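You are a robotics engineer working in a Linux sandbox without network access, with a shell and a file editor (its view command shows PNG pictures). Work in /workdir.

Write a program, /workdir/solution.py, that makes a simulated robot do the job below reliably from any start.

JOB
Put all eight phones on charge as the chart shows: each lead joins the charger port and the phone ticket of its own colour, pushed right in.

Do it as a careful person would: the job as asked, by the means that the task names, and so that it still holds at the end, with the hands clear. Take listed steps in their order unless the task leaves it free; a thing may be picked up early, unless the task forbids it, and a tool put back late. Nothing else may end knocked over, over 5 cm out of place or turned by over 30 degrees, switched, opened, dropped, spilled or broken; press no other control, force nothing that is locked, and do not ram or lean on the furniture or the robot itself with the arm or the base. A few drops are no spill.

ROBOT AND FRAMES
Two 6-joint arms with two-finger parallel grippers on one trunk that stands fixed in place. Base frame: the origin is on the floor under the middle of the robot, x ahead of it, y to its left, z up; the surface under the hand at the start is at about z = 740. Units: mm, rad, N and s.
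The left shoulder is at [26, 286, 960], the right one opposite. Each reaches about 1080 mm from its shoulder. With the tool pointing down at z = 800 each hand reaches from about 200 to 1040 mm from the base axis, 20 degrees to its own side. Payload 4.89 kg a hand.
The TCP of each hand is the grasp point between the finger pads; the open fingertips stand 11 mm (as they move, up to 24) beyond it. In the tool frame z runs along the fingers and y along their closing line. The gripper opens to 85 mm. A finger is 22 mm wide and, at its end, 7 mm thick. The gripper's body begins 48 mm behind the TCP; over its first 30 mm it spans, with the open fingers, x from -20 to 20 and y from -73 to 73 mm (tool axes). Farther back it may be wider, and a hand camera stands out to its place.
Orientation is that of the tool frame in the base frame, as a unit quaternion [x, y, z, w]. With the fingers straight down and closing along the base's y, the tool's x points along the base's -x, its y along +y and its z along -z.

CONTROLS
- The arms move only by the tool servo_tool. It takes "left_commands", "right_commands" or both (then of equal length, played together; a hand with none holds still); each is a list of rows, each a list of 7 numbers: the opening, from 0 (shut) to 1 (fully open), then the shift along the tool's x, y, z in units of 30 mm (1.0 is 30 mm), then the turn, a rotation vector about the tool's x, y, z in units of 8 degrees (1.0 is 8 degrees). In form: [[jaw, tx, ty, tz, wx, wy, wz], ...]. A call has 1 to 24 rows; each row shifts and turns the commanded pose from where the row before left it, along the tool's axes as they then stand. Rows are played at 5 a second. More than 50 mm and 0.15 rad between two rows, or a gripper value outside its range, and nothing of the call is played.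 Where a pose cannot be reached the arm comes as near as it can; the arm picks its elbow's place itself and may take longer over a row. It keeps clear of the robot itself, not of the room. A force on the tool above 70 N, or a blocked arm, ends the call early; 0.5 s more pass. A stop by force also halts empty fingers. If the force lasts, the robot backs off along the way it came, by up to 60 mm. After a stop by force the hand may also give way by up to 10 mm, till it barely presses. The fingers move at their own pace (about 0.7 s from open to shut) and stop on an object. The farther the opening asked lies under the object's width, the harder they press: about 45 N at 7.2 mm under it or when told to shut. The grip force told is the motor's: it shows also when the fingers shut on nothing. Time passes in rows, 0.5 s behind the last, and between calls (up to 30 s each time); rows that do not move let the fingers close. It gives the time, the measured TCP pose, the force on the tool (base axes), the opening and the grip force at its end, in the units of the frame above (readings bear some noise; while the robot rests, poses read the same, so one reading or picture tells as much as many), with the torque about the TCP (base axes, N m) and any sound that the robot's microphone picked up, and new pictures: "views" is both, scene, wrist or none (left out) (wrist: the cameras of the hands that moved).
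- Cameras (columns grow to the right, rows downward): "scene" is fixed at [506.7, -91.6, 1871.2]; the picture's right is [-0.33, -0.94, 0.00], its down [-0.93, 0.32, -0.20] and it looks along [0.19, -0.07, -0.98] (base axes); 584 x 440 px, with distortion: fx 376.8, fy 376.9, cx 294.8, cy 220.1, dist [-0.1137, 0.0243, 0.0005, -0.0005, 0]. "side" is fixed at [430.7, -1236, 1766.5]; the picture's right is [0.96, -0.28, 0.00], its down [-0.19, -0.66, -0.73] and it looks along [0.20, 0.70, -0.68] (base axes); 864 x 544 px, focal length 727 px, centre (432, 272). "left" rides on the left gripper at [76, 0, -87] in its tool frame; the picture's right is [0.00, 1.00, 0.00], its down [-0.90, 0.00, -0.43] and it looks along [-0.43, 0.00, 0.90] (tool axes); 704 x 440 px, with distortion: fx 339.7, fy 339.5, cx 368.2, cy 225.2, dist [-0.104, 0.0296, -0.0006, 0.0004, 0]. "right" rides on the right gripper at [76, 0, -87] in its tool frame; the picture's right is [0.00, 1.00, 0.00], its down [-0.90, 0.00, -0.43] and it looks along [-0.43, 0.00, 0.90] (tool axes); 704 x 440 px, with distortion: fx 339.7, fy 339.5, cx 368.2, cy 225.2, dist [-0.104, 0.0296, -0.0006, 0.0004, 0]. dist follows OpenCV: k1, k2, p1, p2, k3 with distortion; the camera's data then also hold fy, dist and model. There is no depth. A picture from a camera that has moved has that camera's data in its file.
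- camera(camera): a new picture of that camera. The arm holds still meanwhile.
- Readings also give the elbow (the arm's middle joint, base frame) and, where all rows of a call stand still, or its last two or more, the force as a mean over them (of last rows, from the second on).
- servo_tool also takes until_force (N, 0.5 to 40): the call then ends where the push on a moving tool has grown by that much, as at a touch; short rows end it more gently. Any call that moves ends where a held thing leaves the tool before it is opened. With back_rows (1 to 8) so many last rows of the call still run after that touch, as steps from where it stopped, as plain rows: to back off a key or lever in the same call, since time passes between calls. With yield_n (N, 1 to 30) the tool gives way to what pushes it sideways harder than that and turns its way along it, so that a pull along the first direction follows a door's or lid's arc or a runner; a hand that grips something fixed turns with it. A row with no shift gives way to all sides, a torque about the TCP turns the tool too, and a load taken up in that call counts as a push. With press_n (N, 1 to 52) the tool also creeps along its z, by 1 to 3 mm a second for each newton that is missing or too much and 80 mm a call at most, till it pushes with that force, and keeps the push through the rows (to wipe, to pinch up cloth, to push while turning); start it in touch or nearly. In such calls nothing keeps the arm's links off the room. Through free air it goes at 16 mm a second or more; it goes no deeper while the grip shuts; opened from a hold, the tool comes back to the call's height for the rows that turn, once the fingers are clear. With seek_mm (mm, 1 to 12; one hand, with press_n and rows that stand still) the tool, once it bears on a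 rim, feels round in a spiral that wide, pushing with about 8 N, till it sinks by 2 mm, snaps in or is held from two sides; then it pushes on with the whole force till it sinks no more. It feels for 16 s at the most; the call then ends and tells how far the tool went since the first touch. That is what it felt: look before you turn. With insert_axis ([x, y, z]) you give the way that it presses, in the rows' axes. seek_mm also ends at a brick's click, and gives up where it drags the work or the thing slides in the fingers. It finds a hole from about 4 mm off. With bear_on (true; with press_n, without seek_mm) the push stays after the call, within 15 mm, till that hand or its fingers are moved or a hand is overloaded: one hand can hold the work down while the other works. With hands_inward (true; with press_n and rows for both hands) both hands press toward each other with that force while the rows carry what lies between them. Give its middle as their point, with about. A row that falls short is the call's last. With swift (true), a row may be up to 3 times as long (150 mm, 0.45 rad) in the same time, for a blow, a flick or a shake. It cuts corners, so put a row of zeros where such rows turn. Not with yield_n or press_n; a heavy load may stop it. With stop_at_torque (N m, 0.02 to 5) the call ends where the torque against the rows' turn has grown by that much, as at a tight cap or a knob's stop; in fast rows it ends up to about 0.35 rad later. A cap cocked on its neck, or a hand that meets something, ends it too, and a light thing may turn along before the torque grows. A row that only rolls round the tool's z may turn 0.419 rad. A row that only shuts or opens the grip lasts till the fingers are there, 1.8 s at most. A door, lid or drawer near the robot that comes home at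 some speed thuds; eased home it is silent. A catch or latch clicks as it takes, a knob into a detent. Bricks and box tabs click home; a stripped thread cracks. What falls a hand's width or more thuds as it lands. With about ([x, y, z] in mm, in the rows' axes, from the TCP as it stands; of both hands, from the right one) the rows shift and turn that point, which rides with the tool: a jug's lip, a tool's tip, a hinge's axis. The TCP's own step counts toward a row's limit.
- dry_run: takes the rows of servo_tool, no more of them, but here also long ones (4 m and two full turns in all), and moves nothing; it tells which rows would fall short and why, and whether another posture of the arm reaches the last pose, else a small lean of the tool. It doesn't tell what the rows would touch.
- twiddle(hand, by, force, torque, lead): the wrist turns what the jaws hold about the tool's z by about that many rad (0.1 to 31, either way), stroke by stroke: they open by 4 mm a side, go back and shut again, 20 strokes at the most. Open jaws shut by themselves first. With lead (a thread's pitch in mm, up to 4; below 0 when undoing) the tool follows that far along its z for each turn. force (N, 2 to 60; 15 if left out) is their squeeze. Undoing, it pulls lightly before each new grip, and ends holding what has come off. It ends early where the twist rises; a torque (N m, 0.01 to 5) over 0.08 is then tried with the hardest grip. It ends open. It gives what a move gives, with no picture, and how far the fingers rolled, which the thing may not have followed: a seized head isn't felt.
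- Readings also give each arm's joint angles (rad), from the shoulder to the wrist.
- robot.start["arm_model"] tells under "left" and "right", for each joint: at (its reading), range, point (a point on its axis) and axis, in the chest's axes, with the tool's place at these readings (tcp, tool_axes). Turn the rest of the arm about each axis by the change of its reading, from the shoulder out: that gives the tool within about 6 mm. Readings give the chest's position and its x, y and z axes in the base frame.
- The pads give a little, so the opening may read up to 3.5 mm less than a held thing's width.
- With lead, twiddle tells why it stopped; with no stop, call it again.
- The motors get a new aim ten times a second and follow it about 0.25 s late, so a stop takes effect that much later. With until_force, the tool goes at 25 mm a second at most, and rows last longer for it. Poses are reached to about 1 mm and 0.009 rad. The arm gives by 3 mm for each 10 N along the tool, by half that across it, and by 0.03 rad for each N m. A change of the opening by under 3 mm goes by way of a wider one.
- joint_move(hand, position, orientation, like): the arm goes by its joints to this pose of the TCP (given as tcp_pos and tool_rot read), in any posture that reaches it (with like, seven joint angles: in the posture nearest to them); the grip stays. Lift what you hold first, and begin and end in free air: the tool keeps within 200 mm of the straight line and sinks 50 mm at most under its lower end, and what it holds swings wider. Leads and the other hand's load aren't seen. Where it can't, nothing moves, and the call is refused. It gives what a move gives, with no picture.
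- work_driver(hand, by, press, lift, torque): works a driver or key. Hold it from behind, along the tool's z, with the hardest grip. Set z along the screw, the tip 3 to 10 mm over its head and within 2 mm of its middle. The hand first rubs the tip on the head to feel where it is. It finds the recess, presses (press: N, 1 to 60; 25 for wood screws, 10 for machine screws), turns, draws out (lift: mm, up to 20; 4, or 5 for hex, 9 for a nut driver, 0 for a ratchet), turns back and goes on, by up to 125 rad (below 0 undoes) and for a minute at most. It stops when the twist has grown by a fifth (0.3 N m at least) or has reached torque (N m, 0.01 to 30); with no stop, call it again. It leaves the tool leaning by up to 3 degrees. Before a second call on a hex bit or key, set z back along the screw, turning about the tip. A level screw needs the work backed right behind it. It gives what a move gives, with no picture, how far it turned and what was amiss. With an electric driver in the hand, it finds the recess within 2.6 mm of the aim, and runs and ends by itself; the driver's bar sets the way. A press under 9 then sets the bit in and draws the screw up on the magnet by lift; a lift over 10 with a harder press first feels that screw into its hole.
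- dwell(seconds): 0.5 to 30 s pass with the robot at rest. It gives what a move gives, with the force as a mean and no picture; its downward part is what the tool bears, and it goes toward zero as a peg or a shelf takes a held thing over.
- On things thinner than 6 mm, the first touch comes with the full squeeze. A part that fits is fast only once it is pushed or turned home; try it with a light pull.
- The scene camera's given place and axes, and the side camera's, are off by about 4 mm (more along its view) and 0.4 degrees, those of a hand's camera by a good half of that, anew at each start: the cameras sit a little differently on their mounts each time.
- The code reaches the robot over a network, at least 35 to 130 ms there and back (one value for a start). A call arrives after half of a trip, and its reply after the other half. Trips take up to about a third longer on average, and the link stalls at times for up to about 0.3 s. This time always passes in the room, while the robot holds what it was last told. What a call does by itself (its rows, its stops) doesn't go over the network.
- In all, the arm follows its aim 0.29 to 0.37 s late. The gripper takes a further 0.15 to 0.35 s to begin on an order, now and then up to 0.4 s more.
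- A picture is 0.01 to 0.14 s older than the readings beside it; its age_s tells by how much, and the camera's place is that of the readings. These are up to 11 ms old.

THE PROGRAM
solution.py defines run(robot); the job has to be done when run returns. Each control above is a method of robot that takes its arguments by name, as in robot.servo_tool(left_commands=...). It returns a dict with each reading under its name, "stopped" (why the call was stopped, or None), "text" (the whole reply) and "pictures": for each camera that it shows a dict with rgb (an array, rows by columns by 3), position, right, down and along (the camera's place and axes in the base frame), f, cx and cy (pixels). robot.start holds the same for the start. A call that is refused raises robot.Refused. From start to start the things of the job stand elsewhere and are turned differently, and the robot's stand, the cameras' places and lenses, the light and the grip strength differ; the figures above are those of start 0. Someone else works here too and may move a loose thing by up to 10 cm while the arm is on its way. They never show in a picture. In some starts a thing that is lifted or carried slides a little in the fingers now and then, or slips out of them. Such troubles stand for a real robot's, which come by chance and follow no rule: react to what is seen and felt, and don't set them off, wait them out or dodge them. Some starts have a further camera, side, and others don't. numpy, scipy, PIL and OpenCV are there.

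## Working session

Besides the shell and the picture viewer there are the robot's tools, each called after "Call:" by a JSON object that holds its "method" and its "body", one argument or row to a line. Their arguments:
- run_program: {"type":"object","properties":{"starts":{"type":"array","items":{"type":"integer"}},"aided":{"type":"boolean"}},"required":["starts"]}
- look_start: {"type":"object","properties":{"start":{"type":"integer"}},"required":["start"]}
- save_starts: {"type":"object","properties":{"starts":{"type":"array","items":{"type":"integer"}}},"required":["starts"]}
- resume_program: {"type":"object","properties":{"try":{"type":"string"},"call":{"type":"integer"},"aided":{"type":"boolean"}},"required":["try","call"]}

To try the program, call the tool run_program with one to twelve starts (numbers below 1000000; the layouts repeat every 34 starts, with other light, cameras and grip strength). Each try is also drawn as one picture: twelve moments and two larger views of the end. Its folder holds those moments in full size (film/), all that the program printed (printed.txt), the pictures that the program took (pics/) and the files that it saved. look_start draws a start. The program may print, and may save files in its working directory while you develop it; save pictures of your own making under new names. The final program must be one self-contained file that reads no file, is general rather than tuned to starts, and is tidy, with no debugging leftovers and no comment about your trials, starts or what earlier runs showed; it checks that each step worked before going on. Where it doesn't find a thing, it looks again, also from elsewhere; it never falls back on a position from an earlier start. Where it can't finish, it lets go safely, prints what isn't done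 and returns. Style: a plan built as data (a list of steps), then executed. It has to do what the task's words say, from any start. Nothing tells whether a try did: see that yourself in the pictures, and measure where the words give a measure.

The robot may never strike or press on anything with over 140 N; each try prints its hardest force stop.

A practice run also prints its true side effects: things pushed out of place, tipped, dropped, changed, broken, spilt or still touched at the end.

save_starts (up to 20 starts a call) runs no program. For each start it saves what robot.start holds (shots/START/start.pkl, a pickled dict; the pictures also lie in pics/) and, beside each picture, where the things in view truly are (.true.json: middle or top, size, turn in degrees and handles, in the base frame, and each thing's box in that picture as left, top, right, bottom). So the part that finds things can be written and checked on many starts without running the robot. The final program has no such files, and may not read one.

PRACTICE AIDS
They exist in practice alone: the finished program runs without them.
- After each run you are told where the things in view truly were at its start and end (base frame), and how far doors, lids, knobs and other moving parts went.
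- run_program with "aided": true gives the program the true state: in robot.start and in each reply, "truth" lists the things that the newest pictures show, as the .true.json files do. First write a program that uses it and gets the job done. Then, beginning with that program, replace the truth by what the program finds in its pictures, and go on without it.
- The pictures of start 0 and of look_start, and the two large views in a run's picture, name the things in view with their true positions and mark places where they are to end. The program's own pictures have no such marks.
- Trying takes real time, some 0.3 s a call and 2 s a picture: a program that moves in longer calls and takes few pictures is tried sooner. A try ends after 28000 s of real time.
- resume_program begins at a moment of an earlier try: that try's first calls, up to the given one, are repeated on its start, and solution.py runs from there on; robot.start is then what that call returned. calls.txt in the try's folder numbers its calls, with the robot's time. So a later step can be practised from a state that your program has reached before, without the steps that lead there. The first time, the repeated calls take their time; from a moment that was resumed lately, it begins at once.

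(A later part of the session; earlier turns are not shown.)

```bash
cd /workdir && cat dev/p5_job.py | head -520
```

```text
# ---------------------------------------------------------------- the job

# Hand poses (x, y, height, heading, lean) for pictures, in the site's frame.
CHARGER_VIEWS = {"left": ((-70, 230, 150, -50, 10), (30, 230, 135, -10, 30), (-60, 130, 135, 20, 25)),
                 "right": ((-60, 60, 135, -40, 10), (30, 110, 135, 0, 30), (30, -30, 135, 0, 30),
                           (30, -200, 135, 0, 30), (-60, -120, 135, 45, 10))}
TABLE_VIEWS = ((-40, -380, 280), (-170, -400, 310), (-170, -130, 310), (-170, 130, 310), (-170, 400, 310), (-40, 380, 280))
FAR_VIEWS = ((-190, 600, 280), (-190, -600, 280), (20, 120, 280), (20, -120, 280))
PLUG_VIEWS = tuple((45, y, 175) for y in (235, 140, 45, -50, -145, -240))
SEARCH = ((0, 0), (0, 0), (0, 1.7), (0, -1.7), (1.7, 0), (-1.7, 0), (0, 3.4), (0, -3.4))   # sideways and up, at a socket
FRONT_GRIP = -6.0       # the fingers' middle behind the front face of a plug that is to be handed over
ENDS = ("charger", "phone")
OTHER_END = dict(zip(ENDS, ENDS[::-1]))

Load = namedtuple("Load", "arm hold colour end lay")    # a lead in a hand; lay is the pose that the plug had


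class Job:
    """What is known of the table, and the moves that work on it."""

    def __init__(self, robot):
        self.robot = robot
        self.sounds = []
        self.arms = [Arm(robot, hand, self.sounds) for hand in HANDS]   # the one at work comes first
        self.site = self.map = None
        self.sockets = {}       # this and the next eight go by plug, which is (colour, end)
        self.expected = {}      # where it was last seen or left
        self.sighted = {}       # as the last survey showed it, and not yet looked for
        self.seated = set()
        self.silent = set()     # seated, but it didn't click
        self.doubtful = set()   # seated, but it doesn't look right in
        self.pressed = set()    # seated, and pushed once more
        self.stuck = set()      # can't be taken where it lies
        self.missed = set()     # didn't find its socket
        self.sides = {}         # this and the rest go by colour; the side that the lead bends to
        self.landings = {colour: [] for colour in COLOURS}
        self.moves = Counter()
        self.setbacks = Counter()

    def loc(self, pose):  #D
        return None if pose is None else np.r_[self.site.to_local(pose[:3]) + [0, 0, 30], pose[3:]]  #D

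    def unfinished(self):
        return [colour for colour in COLOURS if any((colour, end) not in self.seated for end in ENDS)]

    def loose(self):
        return [colour for colour in COLOURS if all((colour, end) not in self.seated for end in ENDS)]

    def heard(self, word, since=0):
        return any(word in sound for sound in self.sounds[since:])

    def note_seated(self, colour, end):
        socket = self.sockets[colour, end]
        shape = SHAPES[socket.kind]
        half = np.array([0, shape.width / 2, shape.thick / 2])
        self.site.boxes[colour, end] = socket.place + np.array([[-shape.length - SLEEVE[0], 0, 0] - half, half])
        self.expected[colour, end] = self.site.to_base(socket.place)
        self.seated.add((colour, end))

    def note_unseated(self, colour, end):
        del self.site.boxes[colour, end]
        for plugs in (self.seated, self.silent, self.doubtful, self.pressed):
            plugs.discard((colour, end))

    # ------------------------------------------------------------ getting about

    def partner(self, arm):
        return next(other for other in self.arms if other is not arm)

    def rest(self, arm):
        if np.linalg.norm(arm.pose[:3] - arm.rest[:3]) > 20:
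            arm.travel(arm.rest, self.site.table + TRAVEL_HEIGHT)
        self.arms.sort(key=lambda each: each is arm)

    def travel(self, arm, pose):
        """Takes an empty hand to a pose, with the other one out of its way."""
        self.rest(self.partner(arm))
        arm.travel(pose, self.site.table + TRAVEL_HEIGHT)

    def look_from(self, *place):
        """A picture by the arm at work, or by the other if that gets much nearer to the place."""
        pose = self.site.pose(*place)

        def shortfall(arm):
            return np.linalg.norm(arm.nearest(pose)[:2] - pose[:2]) + (0 if arm is self.arms[0] else 35)

        arm = min(self.arms, key=shortfall)
        self.travel(arm, pose)
        return arm.look()

    def home_of(self, socket):
        """The pose of a plug that is right in."""
        return np.r_[self.site.to_base(socket.place), self.site.heading, 0, 0]

    def held_at(self, hold, x, y, height, heading=0.0):
        """The hand's pose with the held plug at that place of the site."""
        return hand_for(self.site.pose(x, y, height, heading), hold)

    def where(self, load):
        """The held plug's x, y, height and heading in the site."""
        plug = plug_in_hand(load.arm.pose, load.hold)
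        return np.r_[self.site.to_local(plug[:3]) + PORT_HEIGHT * UP, plug[3] - self.site.heading]

    def carry(self, load, *places, step=35.0, **options):
        load.arm.go(*[self.held_at(load.hold, *place) for place in places], step=step, **options)

    def lean_for(self, arm, socket):
        """The least lean with which the arm gets a plug into the socket, or None."""
        home = self.home_of(socket._replace(place=socket.place + [6, 0, 0]))
        return next((lean for lean in (0, 6, 12, 18) if arm.reaches(raised(hand_for(home, hold_at(lean)), 15))), None)

    def awkwardness(self, arm, plug, socket):
        """How badly an arm is placed to get a plug to a socket; under 20 is no trouble."""
        lean = self.lean_for(self.partner(arm) if on_edge(plug) else arm, socket)
        hold = hold_at(0, back=FRONT_GRIP) if on_edge(plug) else hold_at(lean or 0)
        pose = raised(arm.unwound(hand_for(plug, hold)), 40)
        short = np.abs(arm.nearest(pose) - pose)
        return 100 * short[:2].sum() + 2 * short[3] + (60 if lean is None else lean)

    def arm_to_take(self, plug, socket):
        return min(self.arms, key=lambda arm: self.awkwardness(arm, plug, socket))

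    # ------------------------------------------------------------ looking

    def locate_charger(self):
        """Finds the charger roughly, from the first pictures or else from new ones."""
        pictures = self.robot.start["pictures"]
        table = self.robot.start["chest position"][2] - 220
        site = spot_charger([View(pictures[name]) for name in ("left", "right", "scene")], table) if self.site is None else None
        self.site = Site(self.arms[0].shoulder[0] + 680, 0, table + PORT_HEIGHT, 0)
        site = site or spot_charger([self.look_from(40, y, 330) for y in (300, 0, -300)], table)
        if site is None:
            raise Trouble("the charger wasn't found")
        self.site = site

    def measure_sockets(self):
        """Measures the charger, the hands' cameras and the phones from close by."""
        views = {}
        for arm in sorted(self.arms, key=lambda each: each.hand):
            views[arm.hand] = []
            for place in CHARGER_VIEWS[arm.hand]:
                self.travel(arm, self.site.pose(*place))
                views[arm.hand].append(arm.look())
        site, mounts, agree = fit_charger(views, self.site)
        log('site', site.origin, site.heading, agree, mounts)  #D
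        if agree < 0.5:
            raise Trouble("the charger's labels weren't seen clearly")
        phones = {}
        for colour in COLOURS:
            phones[colour] = find_phone(views["left"] + views["right"], site, colour, phones.values())
        for arm in self.arms:
            arm.mount = mounts[arm.hand]
        for colour in COLOURS:
            self.sockets[colour, "charger"] = Socket(np.array([0.0, port_y(colour), 0.0]), "usb")
            self.sockets[colour, "phone"] = phones[colour]
        self.site, self.map = site, TableMap(site)

    def measure_phone(self, colour):
        """Measures one phone's socket anew."""
        self.missed.discard((colour, "phone"))
        socket = self.sockets[colour, "phone"]
        views = [self.look_from(30, socket.place[1] + aside, 135, 0, 30) for aside in (45, -45)]
        socket, contrast = fit_socket(views, self.site, socket, (8, 8, 1))
        log('refit', self.sockets[colour, "phone"].place, socket.place, contrast)  #D
        if contrast > 0.8:
            self.sockets[colour, "phone"] = socket

    def survey_leads(self):
        """Maps the leads, and notes where the USB plugs of the loose ones seem to lie."""
        views = [self.look_from(*place) for place in TABLE_VIEWS[::1 if self.arms[0].hand == "right" else -1]]
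        self.map.update(views)
        for colour in self.loose():
            course = self.map.course(colour)
            middle = self.site.to_base(course.mean(0) if len(course) else np.zeros(3))
            found = []
            for view in sorted(views, key=lambda view: np.linalg.norm(view.place - middle)):
                if all(sighting.score < 0.8 for sighting in found):
                    found += spot_plugs(view, self.site, colour, "usb")
            if found:
                sighting = self.sighted[colour, "charger"] = max(found, key=lambda each: each.score)
                self.sides.setdefault(colour, self.map.bend_side(colour, self.site.local_pose(sighting.pose)))
        log('survey', {c: np.r_[self.loc(s.pose)[[0, 1, 3]], s.score, self.sides[c]] for (c, _), s in self.sighted.items()})  #D

    def inspect_plugs(self):
        """Looks whether the seated plugs are all there and right in."""
        if self.heard("pop"):
            self.pressed.clear()
        self.sounds.clear()
        views = [self.look_from(*place) for place in PLUG_VIEWS]
        for colour, end in self.seated - self.pressed:
            socket = self.sockets[colour, end]
            if not looks_seated(views, colour, socket.kind, self.home_of(socket)):
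                self.doubtful.add((colour, end))

    def sightings(self, colour, end):
        """Where the plug may be: where it was seen or left, then wherever new pictures show it."""
        kind = self.sockets[colour, end].kind
        if (colour, end) in self.sighted:
            sighting = self.sighted.pop((colour, end))
            self.expected[colour, end] = sighting.pose[:3]
            yield sighting
        x, y, _ = self.site.to_local(self.expected.get((colour, end), self.site.to_base([-165, port_y(colour), 0])))
        places = sorted(TABLE_VIEWS + FAR_VIEWS, key=lambda place: np.hypot(place[0] - x, place[1] - y))
        places = places if colour in self.loose() else [(-40, y, 260)] + places[:2]
        for index, place in enumerate([(min(x, 0) + 15, y, 230)] + places):
            found = spot_plugs(self.look_from(*place), self.site, colour, kind)
            yield from [sighting for sighting in found[:2] if sighting.score > (0.45 if index < 2 else 0.55)]

    def is_other_end(self, views, colour, end, sighting):
        """Whether the lead's other plug explains a sighting better."""
        if sighting.score > 0.85 or colour not in self.loose():
            return False
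        kind, middle = self.sockets[colour, OTHER_END[end]].kind, middle_of(sighting.pose, self.sockets[colour, end].kind)
        other = measure_plug(views, self.site, colour, kind, middle, 8)
        log('rival', self.loc(other.pose), other.score)  #D
        return other.score > sighting.score and np.linalg.norm((middle_of(other.pose, kind) - middle)[:2]) < 8

    def find(self, colour, end):
        """Brings a hand over the plug; gives the plug's pose and the close pictures of it."""
        socket = self.sockets[colour, end]
        tried = []
        for rough in self.sightings(colour, end):
            near = middle_of(rough.pose, socket.kind)
            if sum(np.linalg.norm(near - other) < 12 for other in tried) > (rough.score > 0.7):
                continue
            tried.append(near)
            arm = self.arm_to_take(rough.pose, socket)
            arm.opening = SHAPES[socket.kind].width + 10
            above = arm.unwound(np.r_[near[:2], self.site.table + TRAVEL_HEIGHT, rough.pose[3], 0, 0])
            views = []
            for ahead, aside in ((0, 40), (12, -30)):
                self.travel(arm, np.r_[placed(above, [ahead, aside, 0]), above[3:]])
                views.append(arm.look())
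            plug, agree = measure_plug(views, self.site, colour, socket.kind, near)
            log('sight', arm.hand, self.loc(rough.pose), rough.score, '->', self.loc(plug), agree)  #D
            if agree > 0.3 and self.is_other_end(views, colour, end, Sighting(plug, agree)):
                continue
            if agree > 0.3:
                self.expected[colour, end] = plug[:3]
            if agree > 0.5:
                return plug, views
        raise Stuck("the plug wasn't found")

    # ------------------------------------------------------------ choosing
    # A lead that is lifted from under a finished one tears that out. So no lead is plugged in while
    # another lies where its loop will be; if there is no other way, one of them is set aside first.

    def in_loop(self, colour, places):
        """Which of the places lie where that lead's loop will be."""
        low, high = sorted(self.sockets[colour, end].place[1] for end in ENDS)
        return (places[..., 0] > -LOOP_ROOM[0]) & (np.abs(places[..., 1] - (low + high) / 2) < (high - low) / 2 + LOOP_ROOM[1])

    def blockers(self, colour):
        """The loose leads that lie where that lead's loop will be."""
        return {other for other in self.loose() if other != colour and self.moves[other] < 3
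                and self.in_loop(colour, self.map.course(other)).sum() > 8}

    def staleness(self, colour, spot):
        """What speaks against a spot where that lead's phone plug has lain before."""
        return sum(80 * np.exp(-np.sum((spot - earlier) ** 2) / 50 ** 2) for earlier in self.landings[colour])

    def landing_spots(self, colour):
        """Places (x, y) for the phone plug to land while the USB plug goes to its port.

        With them come their own costs, and what each other lead adds to these.
        """
        side, socket = self.sides.get(colour, 1.0), self.sockets[colour, "phone"]
        spots, costs = [], []
        for angle, reach in product(range(-50, 51, 5), STRETCH + np.array([-15, 0, 15])):
            way = attitude(180 - angle)[:2, 0]
            spot = [0, port_y(colour)] + reach * way
            if spot[0] > TABLE_FRONT + 38:
                plug = self.site.pose(*spot, 4, 180 - angle - (CURL - 15) * side)
                cost = self.awkwardness(self.arm_to_take(plug, socket), plug, socket)
                costs.append(cost + self.staleness(colour, spot) + 0.4 * abs(angle - 25 * side) + 0.3 * abs(reach - STRETCH))
                spots.append([spot, spot - 45 * way])
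        spots = np.array(spots)
        added = {other: self.map.at(self.map.clutter([other]), spots) @ [150, 50] for other in self.loose() if other != colour}
        return spots[:, 0], np.array(costs), added
< truncated lines 282-284 >
... lies there."""
        cost = 130 * self.map.lies_over(other, colour) + 15 * self.setbacks[colour]
        if (colour, "charger") in self.sighted:
            plug = self.site.local_pose(self.sighted[colour, "charger"].pose)
            cost += min(150, self.map.area(other, plug, (-32, -4), (-22, 22)))
        return cost

    def plugging_cost(self, colour, other):
        """How much a lead's loop will be in the way at another's port."""
        port, phone = port_y(colour), self.sockets[colour, "phone"].place[1]
        low, high = sorted((port, phone))
        return 20 * (low - 15 < port_y(other) < high + 15) + 15 * (abs(port_y(other) - phone) < 15)

    def order(self, colours):
        """The loose leads in the order in which they get least in each other's way, each with whether it is set aside."""
        pairs = [(colour, other) for colour in colours for other in colours if other != colour]
        lifting = {pair: self.lifting_cost(*pair) for pair in pairs}
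        blockers = {colour: self.blockers(colour) for colour in colours}
        landing = {colour: self.landing_spots(colour)[1:] for colour in colours}

        @cache
        def best(left):
            options = []
            for colour in sorted(left):
                others, (costs, added) = left - {colour}, landing[colour]
                aside = bool(blockers[colour] & others)
                cost, order = best(others)
                cost += sum(lifting[colour, other] for other in others)
                if aside:
                    cost += 110 + 200 * self.moves[colour]
                else:
                    cost += sum(self.plugging_cost(colour, other) for other in others)
                    cost += 0.6 * (sum((added[other] for other in others), costs).min() - costs.min())
                options.append((cost, ((colour, aside),) + order))
            return min(options, default=(0, ()))

        log('order', best(frozenset(colours)), {c[:3]: [] for c in ()}, {c + '<' + ','.join(sorted(o[:3] for o in b)) for c, b in blockers.items() if b}, [(a[:3], b[:3], int(v)) for (a, b), v in lifting.items() if v > 60])  #D
        return best(frozenset(colours))[1]

    def first_usable(self, load, options):
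        """The first of the options (cost, x, y, heading) where the held plug can be laid and then taken to its socket."""
        socket, best = self.sockets[load.colour, load.end], (np.inf, None)
        for cost, *place in sorted(options):
            plug = self.site.pose(*place[:2], 4, place[2]) + [0, 0, 0, 0, 0, load.lay[5]]
            if cost < best[0] and load.arm.attains(self.held_at(load.hold, *place[:2], 40, place[2])):
                awkward = self.awkwardness(self.arm_to_take(plug, socket), plug, socket)
                best = min(best, (cost + (awkward if awkward < 20 else 1000 + awkward), place), key=lambda option: option[0])
        if best[1] is None:
            raise Trouble("there is no place to lay the lead")
        log('place', np.array(best[1]), float(best[0]))  #D
        return best[1]

    def clear_strip(self, load):
        """The place (x, y, heading) for the held end of a loose lead that is to lie in the open."""
        clutter = self.map.clutter([other for other in COLOURS if other != load.colour])
        side, options = self.sides.get(load.colour, 1.0), []
        for heading in range(-165, 166, 15):
            axes = attitude(heading)[:2, :2]
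            nears = level_grid((-235, 60), (-590, 591), 0.0, 20.0)[..., :2].reshape(-1, 2)
            courses = nears[:, None] + LAID * [1, side] @ axes.T
            x, y = courses[..., 0], np.abs(courses[..., 1])
            room = np.minimum(x - TABLE_FRONT, TABLE_SIDE - y) - [10, 35, 30, 15, 5, 15, 45, 60]
            loops = np.any([self.in_loop(colour, courses + [12, 0]) for colour in COLOURS], 0)
            costs = self.map.at(clutter, courses) @ [40, 150, 100, 50, 50, 50, 60, 100] + 8 * (y < 330).sum(1)
            costs += 0.05 * abs(heading - self.where(load)[3]) + 0.02 * y[:, 1]
            for index in np.flatnonzero((room > 0).all(1) & (x < 80).all(1) & ~loops.any(1)):
                over = courses[index, -1] - axes @ np.multiply(HANG, [1, side])
                if load.arm.reaches(self.held_at(load.hold, *over, TOUCH_HEIGHT + 50, heading)):
                    options.append((costs[index], *nears[index], heading))
        return self.first_usable(load, options)

    def clear_spot(self, load):
        """The place (x, y, heading) for the held end of a lead that is fast at its other end."""
        clutter = self.map.clutter([other for other in COLOURS if other != load.colour])
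        anchor = self.sockets[load.colour, OTHER_END[load.end]].place[:2] - [57, 0]
        *lay, _, heading, _, _ = self.site.local_pose(load.lay)
        options = []
        for x, y, turn in product(np.arange(TABLE_FRONT + 43, -120, 20), anchor[1] + np.arange(-260, 261, 20), (0, 30, -30, 60, -60)):
            course = [x, y] - np.outer([0, 25, 57], attitude(heading + turn)[:2, 0])
            if 110 < np.linalg.norm(course[2] - anchor) < 230:
                cost = self.map.at(clutter, course) @ [100, 100, 30] + 0.2 * np.linalg.norm(course[0] - lay) + 0.3 * abs(turn)
                options.append((cost + self.staleness(load.colour, course[0]), x, y, heading + turn))
        place = self.first_usable(load, options)
        self.landings[load.colour].append(np.array(place[:2]))
        return place

    def way_down(self, view, colour):
        """How far beside a port the fingers best come down, to miss the cables that run over it."""
        grid = level_grid((-42, -4), (-28, 28.5), 20.0, 1.0)
        cables = leads_through([view], self.site.to_base(grid + [0, port_y(colour), 0]),
                               [other for other in COLOURS if other != colour])
        return min((0, 9, -9, 17, -17), key=lambda aside: cables[np.abs(grid[..., 1] - aside) < 17].sum() + abs(aside))

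    # ------------------------------------------------------------ taking and leaving

    def plan_grip(self, arm, plug, kind, views, least_lean, backs):
        """The hand's pose and opening that best keep the fingers clear of other leads, and how much is in their way."""
        half = upright_sides(kind, plug) / 2
        if not -35 < plug[4] < 25:
            raise Stuck("the plug stands askew")
        over_table = placed(plug, [-max(backs[0], 3), 0, 0])[2] - self.site.table
        grid = level_grid((-34, 20), (-26, 26.5), over_table - 2, 1.0)
        x, y = grid[..., 0], grid[..., 1]
        things = crowding(views, placed(np.r_[plug[:2], self.site.table, plug[3], 0, 0], grid), (kind, plug))
        lean = float(np.clip(-plug[4], least_lean, 18))
        best_roll, options = float(np.clip(tilt_of(plug) / (4 if on_edge(plug) else 2), -20, 20)), []
        for back, left, right, roll in product(backs, (5.0, 3.5, 2.5), (5.0, 3.5, 2.5), best_roll + np.array([0, 6, -6, 10, -10])):
            tilts = np.abs(np.sin(np.radians([plug[4] + lean, roll])))
            depth = min(6.0, over_table - 0.8 - tilts @ [FINGER_WIDTH / 2, half + max(left, right) + FINGER_THICK])
            wished = rolled(hand_for(plug, hold_at(lean, depth, back)), plug, roll)
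            pose = np.r_[placed(wished, [0, (left - right) / 2, 0]), arm.nearest(wished)[3:]]
            skew = FINGER_WIDTH / 2 * abs(np.sin(np.radians(pose[3] - wished[3])))
            opening = 2 * (half + skew) + left + right
            if arm.reaches(pose) and self.site.room_round(placed(pose, gripper_hull(opening))) > 2:
                outer = half + skew + FINGER_THICK + 1
                swept = (np.abs(x + back) <= FINGER_WIDTH / 2 + 1) & (np.abs(y) > half)
                crowd = things[swept & (y <= outer + left) & (y >= -outer - right)].sum()
                options.append((crowd + back - 2 * (left + right) + 5 * abs(roll - best_roll), pose, opening, crowd))
        if not options:
            raise Stuck("there is no room to grip the plug")
        return min(options, key=lambda option: option[0])[1:]

    def plan_pinch(self, views, colour, near):
        """The arm, pose and opening for pinching a lead's cable in a clear place not far from a spot."""
        centre = np.r_[near[:2], self.site.table + 2, 0, 0, 0]
        things = crowding(views, placed(centre, level_grid((-200, 200), (-200, 200), 0.0, 1.5)))
        options = []
        for stretch, skew in product(cable_stretches(views, self.site, colour, near), (0, 20, -20, 40, -40)):
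            distance = np.linalg.norm(stretch[:2] - near[:2])
            opening = 14 + FINGER_WIDTH * np.tan(np.radians(abs(skew)))
            pose = stretch + [0, 0, 0, skew, 0, 0]
            pose[2] = max(stretch[2] - 6, self.site.table + 0.6) + FINGER_REACH
            swept = level_grid((-12, 12.1), (-opening / 2 - 8, opening / 2 + 8.1), 0.0, 1.5)
            beside = np.abs(swept @ attitude(-skew)[:, 1]) > 4.5
            crowd = 2.25 * sample(things, (placed(pose, swept) - centre[:3] + 200)[..., 1::-1] / 1.5)[beside].sum()
            cost = 2 * crowd + abs(distance - 50) + abs(skew) + 2 * (stretch[2] - self.site.table)
            options.append((cost, pose, opening, crowd))
        for cost, pose, opening, crowd in sorted(options, key=lambda option: option[0]):
            if self.site.room_round(placed(pose, gripper_hull(opening))) > 3:
                for arm in self.arms:
                    pose = arm.unwound(pose)
                    if arm.attains(raised(pose, 30)):
                        log('pinch', arm.hand, self.loc(pose), opening, 'cost', cost, crowd, len(options))  #D
                        return arm, pose, opening
        raise Trouble("the cable can't be pinched")

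    def reach_down(self, arm, pose, opening, slack=3.2, shut_to=0):
        """Lowers the open fingers to a pose and shuts them; gives the width of what they hold."""
        arm.opening = opening
        self.travel(arm, raised(pose, 14))
        arm.move(pose, step=3, until_force=5)
        log('down', arm.pose - pose, arm.read('contact_force'), bool(arm.reading['stopped']))  #D
        if arm.pose[2] - pose[2] > slack:
            raise Stuck("something is in the fingers' way")
        width = arm.grip(shut_to)
        log('width', width, arm.read('contact_force'))  #D
        return width

    def take_tilted(self, arm, kind, plug, pose, opening):
        """Presses a tilted plug flat on the table in a light grip, and grips it so; gives its new pose and the width."""
        self.reach_down(arm, pose, opening, shut_to=SHAPES[kind].width - 1.5)
        level = rolled(arm.pose, plug, -arm.pose[5])
        arm.move(level, turn=3, rest=0)
        arm.look()  #D
        log('unrolled', arm.read('grip_width'), arm.read('grip_force'), self.loc(arm.pose))  #D
        arm.move(raised(level, -14), step=1.5, until_force=20)
        log('pressed', arm.read('grip_width'), arm.read('grip_force'), arm.read('contact_force'), self.loc(arm.pose))  #D
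        return resting_poses(self.site, kind, plug)[0], arm.grip(0)

    def take(self, arm, colour, end, plug, views, least_lean=0, backs=(GRIP_BACK, GRIP_BACK + 2)):
        """Grips a plug where it lies."""
        kind, bold, plug = self.sockets[colour, end].kind, self.setbacks[colour] >= 3, arm.unwound(plug)
        pose, opening, crowd = self.plan_grip(arm, plug, kind, views, least_lean, backs)
        log('grip', arm.hand, self.loc(pose), opening, crowd)  #D
        if crowd > 120 and not bold:
            raise Stuck("other leads crowd the plug")
        lowest = placed(plug, solids(kind)[0])[:, 2].min() - self.site.table
        may_level = lowest < 1.5 and abs(plug[4]) < 10 and not on_edge(plug) and kind != "round"
        if may_level and abs(tilt_of(plug)) > 9:
            plug, width = self.take_tilted(arm, kind, plug, pose, opening)
        else:
            width = self.reach_down(arm, pose, opening)
            if may_level and 0.7 < width - SHAPES[kind].width < 2.4:
                arm.grip(opening)
                plug, width = self.take_tilted(arm, kind, plug, raised(pose, 3.2), opening)
        log('taken', width, arm.read('contact_force'), self.loc(arm.pose))  #D
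        if width < 2:
            raise Trouble("the fingers shut on nothing")
        if not -1.5 < width - upright_sides(kind, plug) < (3.9 if kind == "round" and (bold or crowd < 10) else 1.1):
            raise Stuck(f"the fingers shut to {width:.1f} mm")
        hand = arm.pose
        hold = Hold((plug[:3] - hand[:3]) @ attitude(*hand[3:]) * [1, 0, 1], hand[4] - plug[4])
        return Load(arm, hold, colour, end, np.r_[plug[:5], 90 * on_edge(plug)])

    def take_seated(self, colour, end):
        """Grips a plug in its socket."""
        socket = self.sockets[colour, end]
        home = self.home_of(socket)
        arm = self.arm_to_take(home, socket)
        hold = hold_at(self.lean_for(arm, socket), back=GRIP_BACK + 2)
        if self.reach_down(arm, hand_for(home, hold), SHAPES[socket.kind].width + 8) < 6:
            self.note_unseated(colour, end)
            raise Trouble("the plug has left its socket")
        return Load(arm, hold, colour, end, home)

    def meeting_poses(self, load, hold):
        """Poses for the giving and the taking hand, square to each other round the plug's axis."""
        giver, taker = load.arm, self.partner(load.arm)
        if load.colour in self.loose():
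            places = [(-150, y, FLIGHT_HEIGHT) for y in sorted(range(-300, 301, 50), key=abs)]
        else:
            anchor = self.sockets[load.colour, OTHER_END[load.end]].place[1]
            places = [(-110, anchor + giver.side * aside, 170) for aside in (40, 80, 120, 160, 0, -40, -80)]
        for place in places:
            plug = self.site.pose(*place)
            giving = rolled(hand_for(plug, load.hold), plug, -45 * giver.side)
            taking = rolled(hand_for(plug, hold), plug, 45 * giver.side)
            if giver.stretch(giving)[0] > 25 and taker.stretch(taking)[0] > 25:
                return giving, taking
        raise Trouble("the hands can't meet")

    def hand_over(self, load):
        """Passes a plug that stood on its edge to the other hand, which takes it by its narrow sides."""
        giver, taker, socket = load.arm, self.partner(load.arm), self.sockets[load.colour, load.end]
        width, hold = SHAPES[socket.kind].width, hold_at(self.lean_for(taker, socket), 4.0, GRIP_BACK + 2.5)
        giving, taking = self.meeting_poses(load, hold)
        giver.go(giving, step=35)
        giver.go(giving, rest=2)
        giver.look()  #D
        if giver.read("grip_width") < SHAPES[socket.kind].thick - 2:
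            raise Trouble("the plug slipped from the fingers")
        taker.opening = width + 14
        taker.go(backed(taking, 110), backed(taking, 22))
        taker.look()  #D
        arrived = taker.move(taking, step=4, until_force=6)
        log('meet', taker.pose - taking, arrived)  #D
        if not (arrived and abs(taker.grip(0) - width) < 1.5):
```

```bash
cd /workdir && sed -n 280,286p dev/p5_job.py; echo ......; sed -n 520,815p dev/p5_job.py
```

```text
        added = {other: self.map.at(self.map.clutter([other]), spots) @ [150, 50] for other in self.loose() if other != colour}
        return spots[:, 0], np.array(costs), added

    def lifting_cost(self, colour, other):
        """How much speaks against lifting a lead while another still lies there."""
        cost = 130 * self.map.lies_over(other, colour) + 15 * self.setbacks[colour]
        if (colour, "charger") in self.sighted:
......
        if not (arrived and abs(taker.grip(0) - width) < 1.5):
            log('width', taker.read('grip_width'))  #D
            self.withdraw(taker)
            raise Trouble("the other hand missed the plug")
        log('width', taker.read('grip_width'), taker.read('contact_force'))  #D
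        self.withdraw(giver)
        return load._replace(arm=taker, hold=hold, lay=taker.unwound(load.lay))

    def withdraw(self, arm):
        """Takes a hand off the plug that the other one holds."""
        arm.grip(float(arm.read("grip_width")) + 10)
        arm.go(backed(arm.pose, 30), backed(arm.pose, 110), step=25)
        self.rest(arm)

    def check_hold(self, load):
        """Makes sure by feel and by sight that the plug sits in the fingers as it did."""
        arm, kind = load.arm, self.sockets[load.colour, load.end].kind
        if arm.read("grip_width") < SHAPES[kind].width - 2:
            raise Trouble("the plug slipped in the fingers")
        thought = plug_in_hand(arm.pose, load.hold)
        seen, agree = fit_plug([arm.look()], load.colour, kind, thought, (3, 1, 2, 1, 6, 1), (6.0, 4.0, 2.5, 1.5))
        log('hold', load.hold.offset, load.hold.lean, 'seen', (seen[:3] - thought[:3]) @ attitude(*thought[3:]), seen[3:] - thought[3:], agree)  #D
        if agree > 0.6 and (np.linalg.norm(seen[:3] - thought[:3]) > 6 or abs(seen[4] - thought[4]) > 9):
            raise Trouble("the plug slid in the fingers")

    def set_down(self, load, x, y, heading):
        """Lowers the held end till it rests, and lets it go."""
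        height = 4 + 3 * on_edge(load.lay)
        self.carry(load, (x, y, height + 30, heading), (x, y, height + 12, heading))
        load.arm.move(self.held_at(load.hold, x, y, height + 0.5, heading), step=4, until_force=5)
        self.expected[load.colour, load.end] = plug_in_hand(load.arm.pose, load.hold)[:3]
        self.let_go()

    def let_go(self):
        """Opens the fingers a little and lifts them clear."""
        for arm in self.arms:
            if arm.opening == 0:
                arm.grip(float(arm.read("grip_width")) + 8)
            if self.site and arm.pose[2] < self.site.table + TRAVEL_HEIGHT - 20:
                arm.move(raised(arm.pose, self.site.table + TRAVEL_HEIGHT - arm.pose[2]), step=30)

    # ------------------------------------------------------------ carrying
    # A loose lead is lifted till it hangs free and is laid down stretched, so it neither twists nor sweeps others along.

    def lift(self, load):
        x, y, height, heading = self.where(load)
        loose = load.colour in self.loose()
        if height < (FLIGHT_HEIGHT if loose else 110) - 20:
            self.carry(load, (x, y, FLIGHT_HEIGHT if loose else 110, heading), step=45 if loose else 35, rest=0)
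        if loose:
            self.map.leads[load.colour][:] = 0
            self.stuck -= set(product(self.loose(), ENDS))

    def land(self, load, spot, goal, heading=0.0):
        """Sets the hanging plug down at a spot, and brings the held one part of the way to a goal."""
        over = spot - attitude(heading)[:2, :2] @ np.multiply(HANG, [1, self.sides.get(load.colour, 1.0)])
        self.carry(load, (*over, FLIGHT_HEIGHT, heading), step=45, rest=5)
        self.carry(load, (*over, TOUCH_HEIGHT, heading), (*(0.3 * over + 0.7 * goal), 205, heading))
        self.expected[load.colour, OTHER_END[load.end]] = self.site.to_base([*spot, 4 - PORT_HEIGHT])

    def crest(self, load, heading):
        """The top of the way between a socket and the table, for a plug that lies with that heading and is fast at its other end."""
        return -110, self.sockets[load.colour, OTHER_END[load.end]].place[1] + np.clip(heading, -70, 70), 180, 0.3 * heading

    def lay_down(self, load):
        """Lays the held lead in a clear place."""
        self.lift(load)
        if load.colour in self.loose():
            x, y, heading = self.clear_strip(load)
            self.land(load, [x, y] - STRETCH * attitude(heading)[:2, 0], np.array([x, y]), heading)
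        else:
            x, y, heading = self.clear_spot(load)
            way = [self.crest(load, heading)] if self.where(load)[0] > -60 else []
            self.carry(load, *way, (x, y, 110, heading), rest=0)
        self.set_down(load, x, y, heading)

    def fly_to_port(self, load):
        """Brings a loose lead's USB plug before its port, leaving the other plug lying in the open behind it."""
        port = port_y(load.colour)
        self.carry(load, (-125, port, FLIGHT_HEIGHT), step=45)
        view = load.arm.look()
        self.map.update([view])
        if self.blockers(load.colour) and self.setbacks[load.colour] < 2:
            raise Trouble(f"the {min(self.blockers(load.colour))} lead lies where its loop will be")
        spots, costs, added = self.landing_spots(load.colour)
        spot = spots[sum(added.values(), costs).argmin()]
        self.landings[load.colour].append(spot)
        beside = port + self.way_down(view, load.colour)
        log('landing', spot, sum(added.values(), costs).min(), 'side', self.sides.get(load.colour), 'aside', beside - port)  #D
        self.land(load, spot, np.array([-26, port]))
        self.check_hold(load)
        self.carry(load, (-26, beside, 75), (-21, beside, PORT_HEIGHT), rest=0)

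    def swing_to_socket(self, load):
        """Brings the free end of a lead before its socket in a high arch."""
        socket = self.sockets[load.colour, load.end]
        x, y, z = socket.place + [-SHAPES[socket.kind].tip, 0, PORT_HEIGHT]
        self.carry(load, self.crest(load, self.where(load)[3]), (x - 30, y, 130))
        self.check_hold(load)
        self.carry(load, (x - 12, y, z + 12), rest=0)

    # ------------------------------------------------------------ pushing

    def gap(self, load):
        """How far the held plug still has to go."""
        return self.sockets[load.colour, load.end].place[0] - self.where(load)[0]

    def slide(self, load, distance, **options):
        """Moves the held plug along the way in."""
        return load.arm.move(load.arm.pose + distance * np.r_[self.site.axes[:, 0], 0, 0, 0], **options)

    def push(self, load, force, beyond):
        """Pushes with up to that force; tells whether the plug snapped home."""
        since = len(self.sounds)
        self.slide(load, self.gap(load) + beyond, step=1.5, until_force=force)
        log('push', self.gap(load), load.arm.read('contact_force'), self.sounds[since:], bool(load.arm.reading['stopped']))  #D
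        return self.heard("snap", since)

    def enter(self, load, aside, up):
        """Lines the tip up in short steps and moves it gently into the socket; tells whether it went in."""
        socket = self.sockets[load.colour, load.end]
        x, y, z = socket.place + [-SHAPES[socket.kind].tip, aside, PORT_HEIGHT + up]
        for before in (7.0, 4.0, 3.0, 2.5):
            self.carry(load, (x - before, y, z), step=12)
            log('ready', (aside, up), self.where(load) - (x - before, y, z, 0))  #D
            if before < 7 and np.abs(self.where(load)[1:3] - [y, z]).max() < 0.5:
                break
        if (aside, up) == (0, 0): load.arm.look()  #D
        load.arm.move(self.held_at(load.hold, x + 5.5, y, z), step=1.3, until_force=10)
        log('enter', self.where(load) - (x, y, z, 0), load.arm.read('contact_force'), bool(load.arm.reading['stopped']))  #D
        return self.where(load)[0] > x + 2.7

    def push_in(self, load):
        """Feels for the hole and pushes the plug till it snaps home.

        A plug that is part of the way into a phone is left there: drawing it back would draw the phone along.
        """
        plug, since = (load.colour, load.end), len(self.sounds)
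        if any(self.enter(load, *offset) for offset in SEARCH):
            if self.heard("snap", since) or self.push(load, 18, 5.5) or self.push(load, 28, 8.0):
                return self.note_seated(*plug)
            if load.end == "phone":
                self.note_seated(*plug)
                self.silent.add(plug)
                raise Trouble("the plug didn't click")
        self.slide(load, self.gap(load) - SHAPES[self.sockets[plug].kind].tip - 8, step=4)
        self.missed.add(plug)
        raise Trouble("the plug didn't go in")

    def deliver(self, load):
        """Takes the held plug into its socket, or else lays it down again."""
        try:
            self.lift(load)
            if on_edge(load.lay):
                load = self.hand_over(load)
            if load.colour in self.loose():
                self.fly_to_port(load)
            else:
                self.swing_to_socket(load)
            self.push_in(load)
        except Trouble as trouble:
            log('FAILED', trouble)  #D
            if load.arm.read("grip_width") > 1 and (load.colour, load.end) not in self.seated:
                self.lay_down(load)
            raise trouble

    # ------------------------------------------------------------ the steps that move a lead

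    def move_plug(self, colour, end, plug, views):
        """Takes a plug with whichever arm gets at it best, and lays it in a clear place."""
        arm = self.arm_to_take(plug * [1, 1, 1, 1, 1, 0], self.sockets[colour, end])
        self.lay_down(self.take(arm, colour, end, plug, views))

    def plug_in(self, colour, end):
        """Finds a plug and takes it into its socket. If no arm can do that from where it lies, it is laid elsewhere first."""
        socket = self.sockets[colour, end]
        for _ in range(4):
            plug, views = self.find(colour, end)
            arm = self.arm_to_take(plug, socket)
            if self.awkwardness(arm, plug, socket) >= 60:
                self.move_plug(colour, end, plug, views)
            elif on_edge(plug):
                return self.deliver(self.take(arm, colour, end, plug, views, backs=[FRONT_GRIP]))
            else:
                return self.deliver(self.take(arm, colour, end, plug, views, self.lean_for(arm, socket)))
        raise Stuck("no arm gets the plug to its socket")

    def set_aside(self, colour, end):
        self.move_plug(colour, end, *self.find(colour, end))
        self.moves[colour] += 1

    def press_home(self, colour, end):
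        """Takes a new grip on a plug that may not be right in, and pushes."""
        self.doubtful.discard((colour, end))
        self.pressed.add((colour, end))
        if self.push(self.take_seated(colour, end), 28, 11.0):
            self.silent.discard((colour, end))
        if (colour, end) in self.silent:
            raise Trouble("the plug didn't click")

    def land_again(self, colour):
        """Draws the USB plug out and brings it in anew, so that the phone plug comes to lie elsewhere."""
        self.stuck.discard((colour, "phone"))
        load = self.take_seated(colour, "charger")
        if load.arm.read("grip_width") > SHAPES["usb"].width + 1:
            raise Trouble("a cable is caught between the fingers")
        if not self.slide(load, -SHAPES["usb"].tip - 8, step=3, until_force=35):
            raise Trouble("the plug didn't come out")
        self.note_unseated(colour, "charger")
        x, y, _ = self.site.to_local(self.expected[colour, "phone"])
        self.carry(load, (-30, port_y(colour), 110), (min(x - HANG[0], -60), y, 250), rest=0)
        self.deliver(load)

    def free_lead(self, colour):
        """Takes a loose lead by its cable and lays it in the open."""
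        self.stuck.discard((colour, "charger"))
        self.sighted.pop((colour, "charger"), None)
        near = self.expected.get((colour, "charger"), self.site.to_base([-165, port_y(colour), 0]))
        x, y, _ = self.site.to_local(near)
        views = [self.look_from(min(x - 50, -90) + ahead, y + aside, 250) for ahead, aside in ((-50, 0), (30, 65), (30, -65))]
        arm, pose, opening = self.plan_pinch(views, colour, near)
        if not 0.8 < self.reach_down(arm, pose, opening, 4.0) < 14:
            raise Trouble("the fingers missed the cable")
        self.lay_down(Load(arm, hold_at(0, depth=2, back=40), colour, "charger", pose))

    def park(self):
        for arm in list(self.arms):
            self.rest(arm)


# ---------------------------------------------------------------- the plan

Step = namedtuple("Step", "action arguments", defaults=[()])
MOST_ROUNDS = 40
MOST_SETBACKS = 8


def plan_looking(job):
    """The steps that bring the knowledge of the table up to date."""
    if not job.sockets:
        return [Step(Job.locate_charger), Step(Job.measure_sockets), Step(Job.survey_leads)]
    plan = [Step(Job.measure_phone, (colour,)) for colour, end in sorted(job.missed) if end == "phone"]
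    if job.heard("pop") or not job.unfinished():
        plan.append(Step(Job.inspect_plugs))
    return plan + [Step(Job.survey_leads)] * bool(job.loose())


def plan_work(job):
    """The steps that remain, up to the first that lays a loose lead elsewhere. Begun leads come first."""
    hopeful = [colour for colour in COLOURS if job.setbacks[colour] < MOST_SETBACKS]
    plan = [Step(Job.press_home, plug) for plug in sorted(job.doubtful | job.silent) if plug[0] in hopeful]
    begun = tuple((colour, False) for colour in job.unfinished() if colour in hopeful and colour not in job.loose())
    for index, (colour, aside) in enumerate(begun + job.order([colour for colour in job.loose() if colour in hopeful])):
        if index == 0 and colour in job.loose() and (colour, "charger") in job.stuck:
            return plan + [Step(Job.free_lead, (colour,))]
        if aside:
            return plan + [Step(Job.set_aside, (colour, "charger"))]
        if (colour, "charger") in job.seated and (colour, "phone") in job.stuck:
            plan.append(Step(Job.land_again, (colour,)))
        plan += [Step(Job.plug_in, (colour, end)) for end in ENDS if (colour, end) not in job.seated]
    return plan


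def execute(job, plan):
    """Runs the steps up to the first that fails, freeing the hands after each; tells whether all worked."""
    for action, arguments in plan:
        log('==', action.__name__, *arguments)  #D
        try:
            try:
                action(job, *arguments)
            finally:
                job.let_go()
        except (Trouble, job.robot.Refused) as trouble:
            log('TROUBLE', trouble)  #D
            print(f"{' '.join((action.__name__, *arguments))}: {trouble}")
            job.setbacks.update(arguments[:1])
            if isinstance(trouble, Stuck) and arguments not in job.seated:
                job.stuck.add(arguments)
            return False
    return True


def run(robot):
    robot = Spy(robot)  #D
    job = Job(robot)
    for _ in range(MOST_ROUNDS):
        if execute(job, plan_looking(job)):
            plan = plan_work(job)
            if not plan:
                break
            execute(job, plan)
    if job.seated: job.look_from(-60, 0, 330)  #D
    execute(job, [Step(Job.park)])
    done = job.seated - job.doubtful - job.silent
    undone = [f"{colour} at the {end}" for colour, end in product(COLOURS, ENDS) if (colour, end) not in done]
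    print("Not plugged in: " + ", ".join(undone) if undone else "All eight phones are on charge.")
```

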